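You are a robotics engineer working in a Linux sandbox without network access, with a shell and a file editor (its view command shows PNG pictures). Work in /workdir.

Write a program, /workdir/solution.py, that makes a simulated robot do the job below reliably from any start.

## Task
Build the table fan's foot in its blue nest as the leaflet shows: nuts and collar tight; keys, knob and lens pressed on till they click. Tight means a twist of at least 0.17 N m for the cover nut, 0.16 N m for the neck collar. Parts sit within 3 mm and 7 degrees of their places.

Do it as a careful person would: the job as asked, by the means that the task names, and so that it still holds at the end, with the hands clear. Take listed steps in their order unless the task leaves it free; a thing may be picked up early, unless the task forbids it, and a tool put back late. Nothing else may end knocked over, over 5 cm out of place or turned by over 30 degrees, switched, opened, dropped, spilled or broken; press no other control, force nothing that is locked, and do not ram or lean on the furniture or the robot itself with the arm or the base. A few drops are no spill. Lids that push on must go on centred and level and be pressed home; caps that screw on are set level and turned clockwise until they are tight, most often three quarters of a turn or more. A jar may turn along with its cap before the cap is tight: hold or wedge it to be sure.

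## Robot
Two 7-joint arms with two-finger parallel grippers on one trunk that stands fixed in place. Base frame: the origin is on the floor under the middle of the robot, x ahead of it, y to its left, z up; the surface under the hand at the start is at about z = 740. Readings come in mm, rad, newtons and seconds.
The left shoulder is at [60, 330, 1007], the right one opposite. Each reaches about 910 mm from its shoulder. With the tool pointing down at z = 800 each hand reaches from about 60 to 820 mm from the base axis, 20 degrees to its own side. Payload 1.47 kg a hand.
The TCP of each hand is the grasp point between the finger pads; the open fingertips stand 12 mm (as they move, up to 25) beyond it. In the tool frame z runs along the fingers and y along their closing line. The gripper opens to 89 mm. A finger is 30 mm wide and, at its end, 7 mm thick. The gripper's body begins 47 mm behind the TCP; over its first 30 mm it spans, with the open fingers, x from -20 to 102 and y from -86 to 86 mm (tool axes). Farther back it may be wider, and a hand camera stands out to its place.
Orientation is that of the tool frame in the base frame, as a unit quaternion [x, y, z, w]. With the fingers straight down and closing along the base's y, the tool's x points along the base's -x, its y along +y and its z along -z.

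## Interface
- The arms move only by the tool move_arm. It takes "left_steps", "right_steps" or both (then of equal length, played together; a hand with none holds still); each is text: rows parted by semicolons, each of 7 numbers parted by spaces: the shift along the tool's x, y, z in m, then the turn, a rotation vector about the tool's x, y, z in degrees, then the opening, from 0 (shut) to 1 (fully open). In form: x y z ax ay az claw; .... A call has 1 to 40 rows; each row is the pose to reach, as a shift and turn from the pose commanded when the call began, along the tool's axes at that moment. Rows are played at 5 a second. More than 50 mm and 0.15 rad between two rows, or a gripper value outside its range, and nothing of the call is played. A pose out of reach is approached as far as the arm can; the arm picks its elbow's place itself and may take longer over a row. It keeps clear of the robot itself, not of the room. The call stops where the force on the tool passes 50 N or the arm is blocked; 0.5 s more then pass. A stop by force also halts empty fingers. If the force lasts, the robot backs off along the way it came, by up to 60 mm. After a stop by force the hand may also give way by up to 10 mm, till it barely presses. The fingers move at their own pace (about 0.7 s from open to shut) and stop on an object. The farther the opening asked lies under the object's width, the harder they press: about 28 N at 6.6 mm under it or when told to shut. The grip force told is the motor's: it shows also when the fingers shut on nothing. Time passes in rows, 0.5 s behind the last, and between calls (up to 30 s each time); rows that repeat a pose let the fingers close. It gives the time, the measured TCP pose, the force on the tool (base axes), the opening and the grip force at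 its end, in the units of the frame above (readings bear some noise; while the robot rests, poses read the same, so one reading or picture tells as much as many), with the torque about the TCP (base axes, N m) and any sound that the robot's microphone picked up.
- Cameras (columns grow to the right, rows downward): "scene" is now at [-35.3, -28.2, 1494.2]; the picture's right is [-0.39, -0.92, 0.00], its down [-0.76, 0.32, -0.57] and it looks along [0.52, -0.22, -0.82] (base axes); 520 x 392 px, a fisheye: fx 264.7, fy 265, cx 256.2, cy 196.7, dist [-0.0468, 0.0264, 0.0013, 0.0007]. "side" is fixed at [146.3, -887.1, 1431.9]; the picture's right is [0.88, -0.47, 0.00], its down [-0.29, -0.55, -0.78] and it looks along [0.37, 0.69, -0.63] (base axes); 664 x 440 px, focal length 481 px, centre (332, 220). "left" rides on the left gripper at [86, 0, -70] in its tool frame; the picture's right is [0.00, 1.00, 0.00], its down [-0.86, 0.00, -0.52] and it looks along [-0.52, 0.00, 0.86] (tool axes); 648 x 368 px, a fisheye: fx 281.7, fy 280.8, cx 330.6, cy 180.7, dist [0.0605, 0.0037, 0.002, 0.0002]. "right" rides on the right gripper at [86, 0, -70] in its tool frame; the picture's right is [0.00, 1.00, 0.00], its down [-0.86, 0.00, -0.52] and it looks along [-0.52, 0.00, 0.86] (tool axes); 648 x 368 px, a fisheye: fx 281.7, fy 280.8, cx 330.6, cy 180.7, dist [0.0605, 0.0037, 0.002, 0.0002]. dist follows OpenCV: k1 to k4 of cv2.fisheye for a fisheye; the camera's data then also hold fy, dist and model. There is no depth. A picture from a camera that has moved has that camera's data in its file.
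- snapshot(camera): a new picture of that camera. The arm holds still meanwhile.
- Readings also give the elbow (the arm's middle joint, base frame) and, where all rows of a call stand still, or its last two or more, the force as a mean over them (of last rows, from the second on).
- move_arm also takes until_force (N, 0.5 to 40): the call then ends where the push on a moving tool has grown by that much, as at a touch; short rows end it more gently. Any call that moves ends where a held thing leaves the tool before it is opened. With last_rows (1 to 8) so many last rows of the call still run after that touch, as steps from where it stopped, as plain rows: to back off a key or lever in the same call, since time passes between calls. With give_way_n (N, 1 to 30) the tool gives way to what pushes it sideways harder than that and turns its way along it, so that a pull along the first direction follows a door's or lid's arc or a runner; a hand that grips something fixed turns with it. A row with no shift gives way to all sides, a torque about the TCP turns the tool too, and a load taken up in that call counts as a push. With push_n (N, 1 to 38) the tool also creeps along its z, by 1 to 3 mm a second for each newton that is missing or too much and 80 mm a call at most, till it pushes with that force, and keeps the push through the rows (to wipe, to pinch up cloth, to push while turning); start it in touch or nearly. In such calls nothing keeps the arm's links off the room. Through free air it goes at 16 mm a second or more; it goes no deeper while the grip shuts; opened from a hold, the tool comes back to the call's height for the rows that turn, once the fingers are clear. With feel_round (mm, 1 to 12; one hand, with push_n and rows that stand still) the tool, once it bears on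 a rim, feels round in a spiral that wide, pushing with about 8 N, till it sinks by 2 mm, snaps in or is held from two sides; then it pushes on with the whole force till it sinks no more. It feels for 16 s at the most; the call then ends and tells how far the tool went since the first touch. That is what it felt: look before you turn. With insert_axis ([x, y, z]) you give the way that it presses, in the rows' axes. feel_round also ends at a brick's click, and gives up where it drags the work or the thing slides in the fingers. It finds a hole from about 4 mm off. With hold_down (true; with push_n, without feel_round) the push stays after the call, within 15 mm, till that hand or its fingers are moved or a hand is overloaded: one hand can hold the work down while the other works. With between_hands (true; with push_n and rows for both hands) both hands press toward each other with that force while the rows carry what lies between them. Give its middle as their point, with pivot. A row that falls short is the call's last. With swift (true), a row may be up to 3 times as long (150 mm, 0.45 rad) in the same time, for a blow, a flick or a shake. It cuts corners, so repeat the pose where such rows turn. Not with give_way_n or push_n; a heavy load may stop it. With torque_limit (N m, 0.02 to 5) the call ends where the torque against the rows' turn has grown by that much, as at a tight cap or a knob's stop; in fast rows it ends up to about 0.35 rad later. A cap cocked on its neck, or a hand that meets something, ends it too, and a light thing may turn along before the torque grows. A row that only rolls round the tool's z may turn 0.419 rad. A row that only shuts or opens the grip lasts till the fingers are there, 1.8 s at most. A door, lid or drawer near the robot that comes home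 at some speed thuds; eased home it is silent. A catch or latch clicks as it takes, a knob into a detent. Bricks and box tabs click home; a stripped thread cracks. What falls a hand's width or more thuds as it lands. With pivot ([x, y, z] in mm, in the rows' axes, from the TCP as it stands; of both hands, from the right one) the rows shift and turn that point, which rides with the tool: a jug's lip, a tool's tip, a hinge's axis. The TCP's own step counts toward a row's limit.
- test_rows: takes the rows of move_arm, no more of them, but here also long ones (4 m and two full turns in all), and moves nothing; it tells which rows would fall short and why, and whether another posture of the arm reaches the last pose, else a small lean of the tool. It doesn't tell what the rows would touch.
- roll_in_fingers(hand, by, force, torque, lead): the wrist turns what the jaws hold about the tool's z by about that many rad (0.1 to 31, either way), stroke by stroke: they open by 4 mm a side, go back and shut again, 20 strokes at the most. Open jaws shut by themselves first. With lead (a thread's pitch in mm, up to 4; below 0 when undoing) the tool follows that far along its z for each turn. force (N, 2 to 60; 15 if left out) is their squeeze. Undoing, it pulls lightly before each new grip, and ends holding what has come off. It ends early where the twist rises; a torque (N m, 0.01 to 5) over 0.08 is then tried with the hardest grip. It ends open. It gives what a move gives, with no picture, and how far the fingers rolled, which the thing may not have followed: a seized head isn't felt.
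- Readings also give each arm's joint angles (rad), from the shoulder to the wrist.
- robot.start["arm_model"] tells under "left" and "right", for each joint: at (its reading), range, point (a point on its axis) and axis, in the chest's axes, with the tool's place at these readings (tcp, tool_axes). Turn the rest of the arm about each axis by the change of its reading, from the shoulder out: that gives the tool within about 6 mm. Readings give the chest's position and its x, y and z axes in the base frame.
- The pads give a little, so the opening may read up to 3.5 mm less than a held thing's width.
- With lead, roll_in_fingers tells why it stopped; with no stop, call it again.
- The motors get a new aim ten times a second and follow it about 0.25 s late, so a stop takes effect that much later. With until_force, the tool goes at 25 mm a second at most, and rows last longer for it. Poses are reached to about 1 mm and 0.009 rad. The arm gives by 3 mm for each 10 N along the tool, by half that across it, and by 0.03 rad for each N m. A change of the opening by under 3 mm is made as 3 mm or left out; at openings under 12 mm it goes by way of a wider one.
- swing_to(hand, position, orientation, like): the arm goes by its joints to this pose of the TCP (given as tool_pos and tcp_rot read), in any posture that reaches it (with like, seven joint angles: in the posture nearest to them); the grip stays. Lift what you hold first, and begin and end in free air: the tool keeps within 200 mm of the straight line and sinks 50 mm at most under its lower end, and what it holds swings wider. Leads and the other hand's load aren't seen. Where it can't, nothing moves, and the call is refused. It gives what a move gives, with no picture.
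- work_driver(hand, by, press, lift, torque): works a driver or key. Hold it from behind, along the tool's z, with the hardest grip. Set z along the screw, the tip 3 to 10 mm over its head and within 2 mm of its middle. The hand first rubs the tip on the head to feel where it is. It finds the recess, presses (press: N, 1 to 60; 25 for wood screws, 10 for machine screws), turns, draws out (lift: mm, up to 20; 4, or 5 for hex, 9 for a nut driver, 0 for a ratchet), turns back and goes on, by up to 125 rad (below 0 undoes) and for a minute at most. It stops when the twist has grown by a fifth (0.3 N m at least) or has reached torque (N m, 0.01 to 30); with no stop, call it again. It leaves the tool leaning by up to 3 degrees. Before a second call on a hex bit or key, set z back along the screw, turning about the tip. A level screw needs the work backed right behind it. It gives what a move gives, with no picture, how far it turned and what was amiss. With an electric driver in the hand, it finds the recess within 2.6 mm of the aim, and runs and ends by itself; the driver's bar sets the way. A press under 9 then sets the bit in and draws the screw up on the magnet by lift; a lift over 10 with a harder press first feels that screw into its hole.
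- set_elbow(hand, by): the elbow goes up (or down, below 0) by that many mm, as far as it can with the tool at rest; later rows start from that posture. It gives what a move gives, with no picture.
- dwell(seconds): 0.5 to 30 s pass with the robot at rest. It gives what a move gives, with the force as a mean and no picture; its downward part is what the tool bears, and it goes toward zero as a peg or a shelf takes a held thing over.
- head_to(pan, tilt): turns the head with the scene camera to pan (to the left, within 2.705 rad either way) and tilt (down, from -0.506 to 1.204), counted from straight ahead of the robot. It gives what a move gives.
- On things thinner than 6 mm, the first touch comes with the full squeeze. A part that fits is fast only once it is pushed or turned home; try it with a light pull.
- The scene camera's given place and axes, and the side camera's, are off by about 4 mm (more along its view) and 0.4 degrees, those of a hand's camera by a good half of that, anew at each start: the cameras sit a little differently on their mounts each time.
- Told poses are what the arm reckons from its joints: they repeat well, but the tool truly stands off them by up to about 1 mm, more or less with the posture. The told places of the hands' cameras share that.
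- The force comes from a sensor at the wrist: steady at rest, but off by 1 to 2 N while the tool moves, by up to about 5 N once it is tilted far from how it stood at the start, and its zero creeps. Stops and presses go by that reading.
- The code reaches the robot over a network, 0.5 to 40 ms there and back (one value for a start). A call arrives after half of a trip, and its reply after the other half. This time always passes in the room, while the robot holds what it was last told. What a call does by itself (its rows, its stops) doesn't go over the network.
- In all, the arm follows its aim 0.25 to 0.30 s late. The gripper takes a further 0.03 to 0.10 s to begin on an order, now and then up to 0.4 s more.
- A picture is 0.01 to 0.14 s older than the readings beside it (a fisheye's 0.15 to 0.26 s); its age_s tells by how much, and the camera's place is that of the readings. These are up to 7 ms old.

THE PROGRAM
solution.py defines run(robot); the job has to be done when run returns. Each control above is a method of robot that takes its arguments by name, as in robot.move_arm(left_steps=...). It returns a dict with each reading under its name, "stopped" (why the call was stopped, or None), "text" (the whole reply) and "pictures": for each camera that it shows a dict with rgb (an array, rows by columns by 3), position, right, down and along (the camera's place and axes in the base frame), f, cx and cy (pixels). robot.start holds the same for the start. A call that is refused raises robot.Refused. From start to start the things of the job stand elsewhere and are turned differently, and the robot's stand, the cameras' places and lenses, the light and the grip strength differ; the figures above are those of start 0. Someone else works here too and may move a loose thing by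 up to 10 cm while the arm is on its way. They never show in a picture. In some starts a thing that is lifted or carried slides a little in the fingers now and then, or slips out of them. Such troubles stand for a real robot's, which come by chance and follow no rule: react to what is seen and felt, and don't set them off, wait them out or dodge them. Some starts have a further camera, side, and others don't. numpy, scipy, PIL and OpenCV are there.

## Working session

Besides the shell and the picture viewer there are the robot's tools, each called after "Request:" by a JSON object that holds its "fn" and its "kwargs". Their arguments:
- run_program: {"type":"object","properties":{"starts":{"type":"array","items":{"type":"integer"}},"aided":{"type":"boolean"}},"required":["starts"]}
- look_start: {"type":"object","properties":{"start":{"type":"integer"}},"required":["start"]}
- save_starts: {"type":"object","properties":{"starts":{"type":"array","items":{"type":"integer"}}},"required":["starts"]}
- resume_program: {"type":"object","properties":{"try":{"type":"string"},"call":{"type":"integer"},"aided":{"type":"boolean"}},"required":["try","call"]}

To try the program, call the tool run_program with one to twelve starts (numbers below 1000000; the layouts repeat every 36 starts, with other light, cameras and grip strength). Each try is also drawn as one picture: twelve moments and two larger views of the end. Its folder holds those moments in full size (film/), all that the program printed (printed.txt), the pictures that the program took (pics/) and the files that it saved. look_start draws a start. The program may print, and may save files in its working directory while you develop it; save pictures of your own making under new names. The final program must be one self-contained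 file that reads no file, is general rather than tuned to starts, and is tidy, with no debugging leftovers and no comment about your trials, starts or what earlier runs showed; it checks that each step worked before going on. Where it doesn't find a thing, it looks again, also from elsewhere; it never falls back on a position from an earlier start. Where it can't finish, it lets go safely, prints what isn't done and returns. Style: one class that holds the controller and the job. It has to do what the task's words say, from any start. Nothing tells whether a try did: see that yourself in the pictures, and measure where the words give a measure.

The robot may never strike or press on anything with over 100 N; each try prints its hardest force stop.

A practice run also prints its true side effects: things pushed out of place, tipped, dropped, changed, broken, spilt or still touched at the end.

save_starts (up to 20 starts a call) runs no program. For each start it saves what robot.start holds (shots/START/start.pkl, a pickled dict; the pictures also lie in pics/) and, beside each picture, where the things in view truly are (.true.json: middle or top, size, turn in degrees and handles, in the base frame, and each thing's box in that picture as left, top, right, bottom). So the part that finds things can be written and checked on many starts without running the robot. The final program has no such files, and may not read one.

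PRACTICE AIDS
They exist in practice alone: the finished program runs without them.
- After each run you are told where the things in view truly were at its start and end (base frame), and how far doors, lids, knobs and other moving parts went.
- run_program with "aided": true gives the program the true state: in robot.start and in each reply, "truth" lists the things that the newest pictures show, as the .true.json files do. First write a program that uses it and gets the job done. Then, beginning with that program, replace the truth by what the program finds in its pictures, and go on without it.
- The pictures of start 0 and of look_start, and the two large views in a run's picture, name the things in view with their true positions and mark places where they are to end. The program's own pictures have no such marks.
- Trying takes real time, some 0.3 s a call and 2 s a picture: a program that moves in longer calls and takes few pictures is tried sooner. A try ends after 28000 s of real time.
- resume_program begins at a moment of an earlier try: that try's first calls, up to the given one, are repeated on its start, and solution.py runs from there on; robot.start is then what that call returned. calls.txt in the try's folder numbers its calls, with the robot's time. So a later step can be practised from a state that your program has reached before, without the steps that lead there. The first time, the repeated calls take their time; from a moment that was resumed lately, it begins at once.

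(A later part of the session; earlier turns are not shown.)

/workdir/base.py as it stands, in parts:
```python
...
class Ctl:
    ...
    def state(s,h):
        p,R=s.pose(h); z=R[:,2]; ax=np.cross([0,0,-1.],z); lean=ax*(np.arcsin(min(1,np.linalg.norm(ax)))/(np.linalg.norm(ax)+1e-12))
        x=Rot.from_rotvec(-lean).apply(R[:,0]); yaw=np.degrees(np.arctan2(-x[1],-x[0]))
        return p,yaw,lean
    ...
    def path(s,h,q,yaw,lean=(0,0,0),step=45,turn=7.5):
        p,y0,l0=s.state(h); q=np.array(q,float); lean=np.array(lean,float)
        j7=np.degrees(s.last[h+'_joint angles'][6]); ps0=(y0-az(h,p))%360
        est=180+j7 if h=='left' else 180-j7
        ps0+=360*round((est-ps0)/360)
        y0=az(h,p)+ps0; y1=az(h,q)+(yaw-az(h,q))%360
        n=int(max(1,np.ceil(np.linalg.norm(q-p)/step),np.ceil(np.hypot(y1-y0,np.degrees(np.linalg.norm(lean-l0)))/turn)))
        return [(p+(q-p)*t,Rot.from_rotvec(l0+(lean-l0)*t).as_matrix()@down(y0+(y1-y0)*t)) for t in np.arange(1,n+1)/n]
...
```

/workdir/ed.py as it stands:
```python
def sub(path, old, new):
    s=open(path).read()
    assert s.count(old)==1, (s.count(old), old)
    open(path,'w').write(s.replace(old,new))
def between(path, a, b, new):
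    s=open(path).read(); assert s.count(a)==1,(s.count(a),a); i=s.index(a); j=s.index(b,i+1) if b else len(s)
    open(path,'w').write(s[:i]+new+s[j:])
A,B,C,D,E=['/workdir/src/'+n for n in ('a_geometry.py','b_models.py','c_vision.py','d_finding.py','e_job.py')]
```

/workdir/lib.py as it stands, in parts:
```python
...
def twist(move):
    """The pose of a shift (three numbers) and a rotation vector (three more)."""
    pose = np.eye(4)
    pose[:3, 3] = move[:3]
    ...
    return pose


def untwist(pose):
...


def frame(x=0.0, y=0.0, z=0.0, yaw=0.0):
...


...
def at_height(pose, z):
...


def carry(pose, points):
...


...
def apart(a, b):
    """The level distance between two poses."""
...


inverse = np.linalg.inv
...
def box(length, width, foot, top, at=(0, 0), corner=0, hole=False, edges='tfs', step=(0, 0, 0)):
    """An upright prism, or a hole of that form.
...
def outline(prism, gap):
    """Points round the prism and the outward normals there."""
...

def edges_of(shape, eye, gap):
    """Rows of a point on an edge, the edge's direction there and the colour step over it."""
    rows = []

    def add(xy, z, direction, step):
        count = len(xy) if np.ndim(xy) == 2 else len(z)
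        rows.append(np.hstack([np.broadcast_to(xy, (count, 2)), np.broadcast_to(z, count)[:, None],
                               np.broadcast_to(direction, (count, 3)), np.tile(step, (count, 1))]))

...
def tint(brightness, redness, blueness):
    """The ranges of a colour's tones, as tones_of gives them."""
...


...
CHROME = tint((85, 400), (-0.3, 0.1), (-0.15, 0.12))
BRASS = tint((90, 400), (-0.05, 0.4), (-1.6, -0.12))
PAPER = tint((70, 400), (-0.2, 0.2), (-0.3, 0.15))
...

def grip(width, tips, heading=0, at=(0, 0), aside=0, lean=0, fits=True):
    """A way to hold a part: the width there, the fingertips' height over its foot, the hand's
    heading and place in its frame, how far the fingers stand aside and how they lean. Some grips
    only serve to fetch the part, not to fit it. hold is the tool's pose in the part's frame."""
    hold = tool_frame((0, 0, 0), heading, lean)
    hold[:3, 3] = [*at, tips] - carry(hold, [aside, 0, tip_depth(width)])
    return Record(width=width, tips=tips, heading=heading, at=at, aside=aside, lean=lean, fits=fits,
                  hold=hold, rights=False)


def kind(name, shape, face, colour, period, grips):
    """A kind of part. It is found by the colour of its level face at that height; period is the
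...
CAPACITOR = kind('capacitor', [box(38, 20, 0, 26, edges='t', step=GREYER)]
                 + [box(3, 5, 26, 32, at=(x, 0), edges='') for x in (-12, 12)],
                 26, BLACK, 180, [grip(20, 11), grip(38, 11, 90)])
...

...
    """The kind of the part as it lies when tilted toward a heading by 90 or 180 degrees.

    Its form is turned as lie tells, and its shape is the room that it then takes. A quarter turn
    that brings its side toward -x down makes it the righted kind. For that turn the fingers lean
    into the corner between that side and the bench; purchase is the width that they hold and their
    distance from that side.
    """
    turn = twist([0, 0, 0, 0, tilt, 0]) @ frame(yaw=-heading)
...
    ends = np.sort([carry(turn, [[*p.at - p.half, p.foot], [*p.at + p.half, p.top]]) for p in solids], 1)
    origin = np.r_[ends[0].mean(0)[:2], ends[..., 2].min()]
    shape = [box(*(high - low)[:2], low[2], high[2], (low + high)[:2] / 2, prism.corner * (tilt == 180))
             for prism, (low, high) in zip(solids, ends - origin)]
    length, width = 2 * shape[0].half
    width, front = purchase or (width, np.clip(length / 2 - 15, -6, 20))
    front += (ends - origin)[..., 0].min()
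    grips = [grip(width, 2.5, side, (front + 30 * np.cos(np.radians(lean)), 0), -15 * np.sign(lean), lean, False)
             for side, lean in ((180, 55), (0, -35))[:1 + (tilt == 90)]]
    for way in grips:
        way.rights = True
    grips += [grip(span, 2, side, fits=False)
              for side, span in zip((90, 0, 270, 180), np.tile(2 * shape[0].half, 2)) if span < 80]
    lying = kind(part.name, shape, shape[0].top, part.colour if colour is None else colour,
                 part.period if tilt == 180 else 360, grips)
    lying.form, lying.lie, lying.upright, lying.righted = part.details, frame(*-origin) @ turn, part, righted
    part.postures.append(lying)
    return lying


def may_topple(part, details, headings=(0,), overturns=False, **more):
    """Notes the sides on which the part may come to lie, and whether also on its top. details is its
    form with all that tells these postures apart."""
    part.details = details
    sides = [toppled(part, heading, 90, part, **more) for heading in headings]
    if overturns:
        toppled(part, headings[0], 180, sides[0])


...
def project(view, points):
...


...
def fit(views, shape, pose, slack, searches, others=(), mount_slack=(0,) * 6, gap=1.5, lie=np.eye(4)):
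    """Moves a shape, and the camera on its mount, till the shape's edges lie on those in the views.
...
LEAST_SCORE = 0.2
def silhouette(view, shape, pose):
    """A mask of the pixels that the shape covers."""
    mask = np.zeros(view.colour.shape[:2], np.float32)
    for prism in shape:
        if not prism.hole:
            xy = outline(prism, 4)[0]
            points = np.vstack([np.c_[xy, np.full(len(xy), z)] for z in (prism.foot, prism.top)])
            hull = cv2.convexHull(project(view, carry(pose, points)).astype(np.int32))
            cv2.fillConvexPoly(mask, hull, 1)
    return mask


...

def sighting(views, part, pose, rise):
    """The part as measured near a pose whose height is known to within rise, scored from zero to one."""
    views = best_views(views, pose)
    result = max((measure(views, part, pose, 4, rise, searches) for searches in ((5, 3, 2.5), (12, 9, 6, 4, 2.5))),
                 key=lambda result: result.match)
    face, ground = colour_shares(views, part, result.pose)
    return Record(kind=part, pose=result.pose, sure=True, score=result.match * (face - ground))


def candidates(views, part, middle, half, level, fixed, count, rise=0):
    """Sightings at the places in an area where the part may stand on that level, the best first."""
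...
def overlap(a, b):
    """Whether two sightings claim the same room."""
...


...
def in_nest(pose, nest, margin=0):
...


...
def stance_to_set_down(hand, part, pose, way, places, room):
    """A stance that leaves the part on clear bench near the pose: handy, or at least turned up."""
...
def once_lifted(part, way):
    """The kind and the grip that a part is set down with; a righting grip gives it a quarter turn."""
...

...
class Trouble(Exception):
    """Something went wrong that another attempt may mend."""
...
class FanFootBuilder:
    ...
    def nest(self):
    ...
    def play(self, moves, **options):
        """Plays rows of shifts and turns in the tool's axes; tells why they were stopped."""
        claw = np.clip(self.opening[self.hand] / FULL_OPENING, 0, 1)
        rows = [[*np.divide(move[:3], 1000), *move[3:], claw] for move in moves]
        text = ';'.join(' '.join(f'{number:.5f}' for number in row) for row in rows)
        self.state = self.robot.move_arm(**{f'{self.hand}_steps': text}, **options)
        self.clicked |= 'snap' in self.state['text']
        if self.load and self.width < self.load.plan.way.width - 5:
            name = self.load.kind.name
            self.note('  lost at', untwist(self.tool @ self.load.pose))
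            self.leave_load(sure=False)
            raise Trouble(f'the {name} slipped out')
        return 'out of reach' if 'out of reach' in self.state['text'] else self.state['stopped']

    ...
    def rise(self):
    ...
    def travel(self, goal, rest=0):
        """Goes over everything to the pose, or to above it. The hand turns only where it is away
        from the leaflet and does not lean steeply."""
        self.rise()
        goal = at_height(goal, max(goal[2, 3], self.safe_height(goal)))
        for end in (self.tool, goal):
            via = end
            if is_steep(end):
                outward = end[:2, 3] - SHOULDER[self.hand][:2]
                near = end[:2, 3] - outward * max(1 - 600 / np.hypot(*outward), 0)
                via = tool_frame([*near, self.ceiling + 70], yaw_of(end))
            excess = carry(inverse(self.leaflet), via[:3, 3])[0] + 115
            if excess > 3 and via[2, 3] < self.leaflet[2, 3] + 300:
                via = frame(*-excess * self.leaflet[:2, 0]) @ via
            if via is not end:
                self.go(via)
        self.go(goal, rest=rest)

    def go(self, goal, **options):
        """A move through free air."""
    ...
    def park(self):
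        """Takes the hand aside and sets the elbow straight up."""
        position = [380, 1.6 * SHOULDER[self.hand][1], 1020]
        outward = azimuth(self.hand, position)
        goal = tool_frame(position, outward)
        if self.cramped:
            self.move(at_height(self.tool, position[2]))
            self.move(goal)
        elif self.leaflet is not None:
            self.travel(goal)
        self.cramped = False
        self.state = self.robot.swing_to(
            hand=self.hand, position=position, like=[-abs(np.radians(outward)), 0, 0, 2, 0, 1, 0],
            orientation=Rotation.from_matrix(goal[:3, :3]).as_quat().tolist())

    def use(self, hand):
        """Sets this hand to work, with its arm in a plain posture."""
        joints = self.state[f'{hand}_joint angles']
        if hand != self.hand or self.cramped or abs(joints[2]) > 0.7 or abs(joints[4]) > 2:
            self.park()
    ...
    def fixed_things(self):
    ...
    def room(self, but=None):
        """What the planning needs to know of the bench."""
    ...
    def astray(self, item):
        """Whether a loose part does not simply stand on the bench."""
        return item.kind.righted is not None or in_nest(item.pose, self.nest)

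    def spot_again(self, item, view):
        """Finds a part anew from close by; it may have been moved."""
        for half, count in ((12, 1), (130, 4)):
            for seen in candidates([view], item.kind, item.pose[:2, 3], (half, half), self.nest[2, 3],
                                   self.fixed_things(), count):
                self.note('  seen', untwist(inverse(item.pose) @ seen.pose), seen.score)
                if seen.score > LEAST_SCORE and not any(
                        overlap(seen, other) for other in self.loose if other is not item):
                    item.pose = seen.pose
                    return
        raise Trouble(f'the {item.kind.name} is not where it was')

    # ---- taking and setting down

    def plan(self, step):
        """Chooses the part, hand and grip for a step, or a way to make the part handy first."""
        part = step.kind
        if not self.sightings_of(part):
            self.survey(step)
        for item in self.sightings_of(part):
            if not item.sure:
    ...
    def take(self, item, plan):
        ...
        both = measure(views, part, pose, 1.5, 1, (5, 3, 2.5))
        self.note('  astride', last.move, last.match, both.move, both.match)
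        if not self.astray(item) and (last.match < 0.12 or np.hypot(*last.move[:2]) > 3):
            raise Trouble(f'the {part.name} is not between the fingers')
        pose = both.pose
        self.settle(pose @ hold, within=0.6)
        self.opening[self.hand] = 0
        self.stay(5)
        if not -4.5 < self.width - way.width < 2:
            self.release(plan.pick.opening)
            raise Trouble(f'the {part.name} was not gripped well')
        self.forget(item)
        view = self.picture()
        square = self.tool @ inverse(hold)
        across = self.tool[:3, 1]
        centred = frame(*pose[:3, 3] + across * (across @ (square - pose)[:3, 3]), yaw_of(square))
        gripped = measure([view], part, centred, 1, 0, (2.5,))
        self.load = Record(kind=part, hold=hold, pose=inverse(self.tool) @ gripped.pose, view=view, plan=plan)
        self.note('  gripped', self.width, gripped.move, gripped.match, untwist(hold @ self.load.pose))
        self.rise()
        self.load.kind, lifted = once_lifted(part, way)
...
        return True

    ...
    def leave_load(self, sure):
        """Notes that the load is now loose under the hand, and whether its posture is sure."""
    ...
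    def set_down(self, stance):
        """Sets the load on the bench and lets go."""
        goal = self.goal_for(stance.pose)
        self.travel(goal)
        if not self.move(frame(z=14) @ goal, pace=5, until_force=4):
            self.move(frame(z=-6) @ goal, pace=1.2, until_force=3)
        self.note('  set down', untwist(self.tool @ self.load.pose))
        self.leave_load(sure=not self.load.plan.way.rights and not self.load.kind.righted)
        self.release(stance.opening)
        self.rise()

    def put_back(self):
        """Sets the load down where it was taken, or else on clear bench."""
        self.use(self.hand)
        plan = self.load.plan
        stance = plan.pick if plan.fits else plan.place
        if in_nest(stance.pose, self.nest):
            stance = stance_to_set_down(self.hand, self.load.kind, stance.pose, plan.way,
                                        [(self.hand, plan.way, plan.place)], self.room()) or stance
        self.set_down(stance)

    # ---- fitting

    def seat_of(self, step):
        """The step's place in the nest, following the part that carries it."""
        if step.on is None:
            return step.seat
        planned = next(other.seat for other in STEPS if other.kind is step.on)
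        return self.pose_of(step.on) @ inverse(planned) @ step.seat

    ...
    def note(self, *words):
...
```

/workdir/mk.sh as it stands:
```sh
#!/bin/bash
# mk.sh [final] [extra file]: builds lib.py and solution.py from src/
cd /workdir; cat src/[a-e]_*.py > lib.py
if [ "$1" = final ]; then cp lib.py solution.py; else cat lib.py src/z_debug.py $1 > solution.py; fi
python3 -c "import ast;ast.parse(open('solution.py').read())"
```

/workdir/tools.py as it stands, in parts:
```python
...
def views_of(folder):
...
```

View /workdir/tmp/a.png

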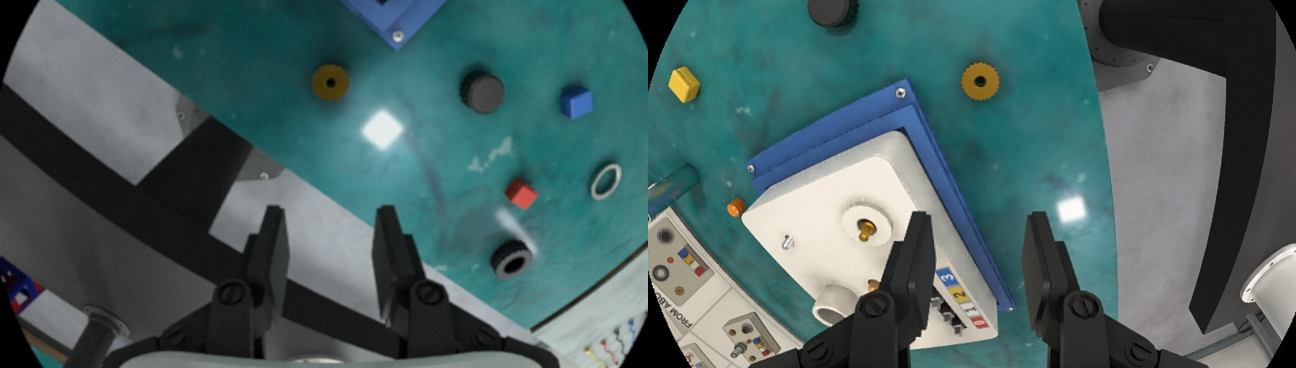

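```bash
cd /workdir && cat > tmp/e1.py <<'EOF'
import sys; sys.path.insert(0,'/workdir')
from ed import *
sub(B,"BRASS = tint((90, 400)","BRASS = tint((60, 400)")
sub(D,"sure=True, score=result.match * (face - ground))","sure=True, match=result.match, score=result.match * (face - ground))")
between(E,"    def spot_again(","    # ---- taking",'''    def spot_again(self, item, view):
        """Finds a part anew from close by; it may have been moved. Where it still stands, its
        edges will do without its colour."""
        part, bench = item.kind, self.nest[2, 3]
        near, far = (candidates([view], part, item.pose[:2, 3], (half, half), bench, self.fixed_things(), count)
                     for half, count in ((12, 1), (130, 4)))
        for seen in near + [sighting([view], part, at_height(item.pose, bench))] + far:
            self.note('  seen', untwist(inverse(item.pose) @ seen.pose), seen.match, seen.score)
            if ((seen.score > LEAST_SCORE or seen.match > 0.45 and apart(seen.pose, item.pose) < 4)
                    and not any(overlap(seen, other) for other in self.loose if other is not item)):
                item.pose = seen.pose
                return
        raise Trouble(f'the {part.name} is not where it was')

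''')
sub(E,"""        self.state = self.robot.swing_to(
            hand=self.hand, position=position, like=[-abs(np.radians(outward)), 0, 0, 2, 0, 1, 0],
            orientation=Rotation.from_matrix(goal[:3, :3]).as_quat().tolist())
""","""        try:
            self.state = self.robot.swing_to(
                hand=self.hand, position=position, like=[-abs(np.radians(outward)), 0, 0, 2, 0, 1, 0],
                orientation=Rotation.from_matrix(goal[:3, :3]).as_quat().tolist())
        except self.robot.Refused:
            self.note('NO SWING', np.array(self.state[f'{self.hand}_joint angles']), bool(self.load))
            self.go(goal)
""")
sub(E,"""        self.rise()
        self.load.kind, lifted = once_lifted(part, way)
        self.load.pose, self.load.hold = self.load.pose @ way.hold @ inverse(lifted.hold), lifted.hold
        return True
""","""        self.rise()
        self.regard_load_as(*once_lifted(part, way))
        return True

    def regard_load_as(self, part, way):
        \"\"\"From now on the load counts as being in that posture, and held in that way.\"\"\"
        load = self.load
        if part is not load.kind:
            load.kind, load.pose, load.hold = part, load.pose @ load.hold @ inverse(way.hold), way.hold
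""")
sub(E,"self.load = Record(kind=part, hold=hold, pose=inverse(self.tool) @ gripped.pose, view=view, plan=plan)",
"""self.load = Record(kind=part, taken_as=part, hold=way.hold, pose=inverse(self.tool) @ gripped.pose,
                           width=self.width, view=view, plan=plan)""")
sub(E,"self.width < self.load.plan.way.width - 5:","self.width < self.load.width - 5:")
between(E,"    def put_back(","    # ---- fitting",'''    def put_back(self):
        """Sets the load down where it was taken or, if that was in the nest, on clear bench."""
        if self.cramped:
            self.park()
        plan = self.load.plan
        stance = plan.pick
        if not in_nest(stance.pose, self.nest):
            self.regard_load_as(self.load.taken_as, plan.way)
        elif plan.fits:
            stance = stance_to_set_down(self.hand, self.load.kind, stance.pose, plan.way,
                                        [(self.hand, plan.way, plan.place)], self.room()) or stance
        else:
            stance = plan.place
        self.set_down(stance)

''')
sub(E,"self.leave_load(sure=not self.load.plan.way.rights and not self.load.kind.righted)","self.leave_load(sure=stands(self.load.taken_as))")
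sub(E,"return item.kind.righted is not None or in_nest","return not stands(item.kind) or in_nest")
sub(E,"        if not -4.5 < self.width - way.width < 2:","        if not (self.width > 7 if self.astray(item) else -4.5 < self.width - way.width < 2):")
between(B,"def toppled(","def may_topple(",'''def stands(part):
    return part is part.upright


def tilted(part, heading, tilt):
    """The kind of the part as it lies when tilted toward a heading. Its form is turned as lie tells,
    and its shape is the room that it then takes."""
    turn = twist([0, 0, 0, 0, tilt, 0]) @ frame(yaw=-heading)
    solids = [prism for prism in part.details if not prism.hole]
    ends = np.array([np.sort(carry(turn, corners_of(prism)), 0)[[0, -1]] for prism in solids])
    origin = np.r_[ends[0].mean(0)[:2], ends[..., 2].min()]
    shape = [box(*(high - low)[:2], low[2], high[2], (low + high)[:2] / 2, (tilt == 180) * 0.99 * prism.corner)
             for prism, (low, high) in zip(solids, ends - origin)]
    grips = [grip(span, tips, side, aside=aside, fits=False)
             for side, span in zip((90, 0, 270, 180), np.tile(2 * shape[0].half, 2)) if span < 80
             for tips in np.arange(2, shape[0].top - 1, 4) for aside in (0, 9, -9)]
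    lying = kind(part.name, shape, shape[0].top, part.colour, part.period if tilt == 180 else 360, grips)
    lying.form, lying.lie, lying.upright = part.details, frame(*-origin) @ turn, part
    return lying


def toppled(part, heading, tilt, righted, purchase=None, colour=None):
    """The kind of the part as it lies when tilted by 90 or 180 degrees.

    A quarter turn that brings its side toward -x down makes it the righted kind. For that turn the
    fingers lean into the corner between that side and the bench; purchase is the width that they
    hold and their distance from that side.
    """
    lying = tilted(part, heading, tilt)
    length, width = 2 * lying.shape[0].half
    width, front = purchase or (width, np.clip(length / 2 - 15, -6, 20))
    front += min(prism.at[0] - prism.half[0] for prism in lying.shape)
    lying.grips += [grip(width, 2.5, side, (front + 30 * np.cos(np.radians(lean)), 0), -15 * np.sign(lean), lean,
                         fits=False, rights=True) for side, lean in ((180, 55), (0, -35))[:1 + (tilt == 90)]]
    lying.righted, lying.colour = righted, part.colour if colour is None else colour
    part.postures.append(lying)
    return lying


''')
sub(B,"def grip(width, tips, heading=0, at=(0, 0), aside=0, lean=0, fits=True):","def grip(width, tips, heading=0, at=(0, 0), aside=0, lean=0, fits=True, rights=False):")
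sub(B,"""    only serve to fetch the part, not to fit it. hold""","""    do not serve to fit the part, only to fetch or to right it. hold""")
sub(B,"hold=hold, rights=False)","hold=hold, rights=rights)")
sub(A,"def edges_of(",'''def corners_of(prism):
    """Points round the prism's foot and top."""
    xy = outline(prism, 2)[0]
    return np.vstack([np.c_[xy, np.full(len(xy), z)] for z in (prism.foot, prism.top)])


def edges_of(''')
sub(D,"""            xy = outline(prism, 4)[0]
            points = np.vstack([np.c_[xy, np.full(len(xy), z)] for z in (prism.foot, prism.top)])
            hull = cv2.convexHull(project(view, carry(pose, points)).astype(np.int32))
""","""            hull = cv2.convexHull(project(view, carry(pose, corners_of(prism))).astype(np.int32))
""")
sub(D,"def sighting(views, part, pose, rise):","def sighting(views, part, pose, rise=0):")
EOF
python3 tmp/e1.py; ./mk.sh; cat > tmp/h1.py <<'EOF'
import sys,time; sys.path.insert(0,'/workdir')
from tools import *
from lib import *
np.set_printoptions(suppress=True,precision=2,linewidth=200)
def hunt(views, part, spots, floor, seed=0, N=500):
    random = np.random.default_rng(seed)
    middle = frame(z=part.face / 2)
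    def attempt(pose, shift, turn):
        pose = pose @ twist(random.normal(0, [shift] * 3 + [turn] * 3))
        return fit(views, part.details, pose, (6, 6, 6, 15, 15, 15), (10, 7, 4), gap=3, lie=inverse(middle))
    tries = []
    for k in range(N):
        posture, spot = part.postures[k % len(part.postures)], random.choice(spots)
        pose = frame(*spot + random.normal(0, 14, 2), floor + random.uniform(0, 14), random.uniform(0, 360))
        tries.append(attempt(pose @ posture.lie @ middle, 0, 12))
    for keep, shift, turn in ((40, 4, 15), (15, 3, 12), (5, 2, 8)):
        tries = sorted(tries, key=lambda r: -r.proof)[:keep]
        tries += [attempt(r.pose, shift, turn) for r in tries for _ in range(8)]
    return sorted(tries, key=lambda r: -r.proof)
if __name__=='__main__':
    V,D=views_of('runs/025_start27'); V=[v for v in V if 292<v.time<303]
    for seed in range(4):
        t=time.time(); R=hunt(V,CAPACITOR,[(467.4,26.7)],755.5,seed); print(round(time.time()-t,1),R[0].pose[:3,3],R[0].pose[:3,2],R[0].proof,R[0].match)
EOF
OMP_NUM_THREADS=1 python3 tmp/h1.py
```

```text
12.7 [471.85  23.67 780.59] [ 0.31 -0.93 -0.21] -20.58229936047174 0.28794840408888356
12.9 [468.85  17.73 774.58] [-0.25  0.22 -0.94] 15.492762228809259 0.5271424989766387
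12.9 [467.99  16.99 774.96] [ 0.31 -0.16  0.94] 140.30003414507064 0.5058576190248383
12.8 [468.86  17.85 774.94] [ 0.26 -0.2   0.94] 139.25698158067917 0.5364201926221278
```

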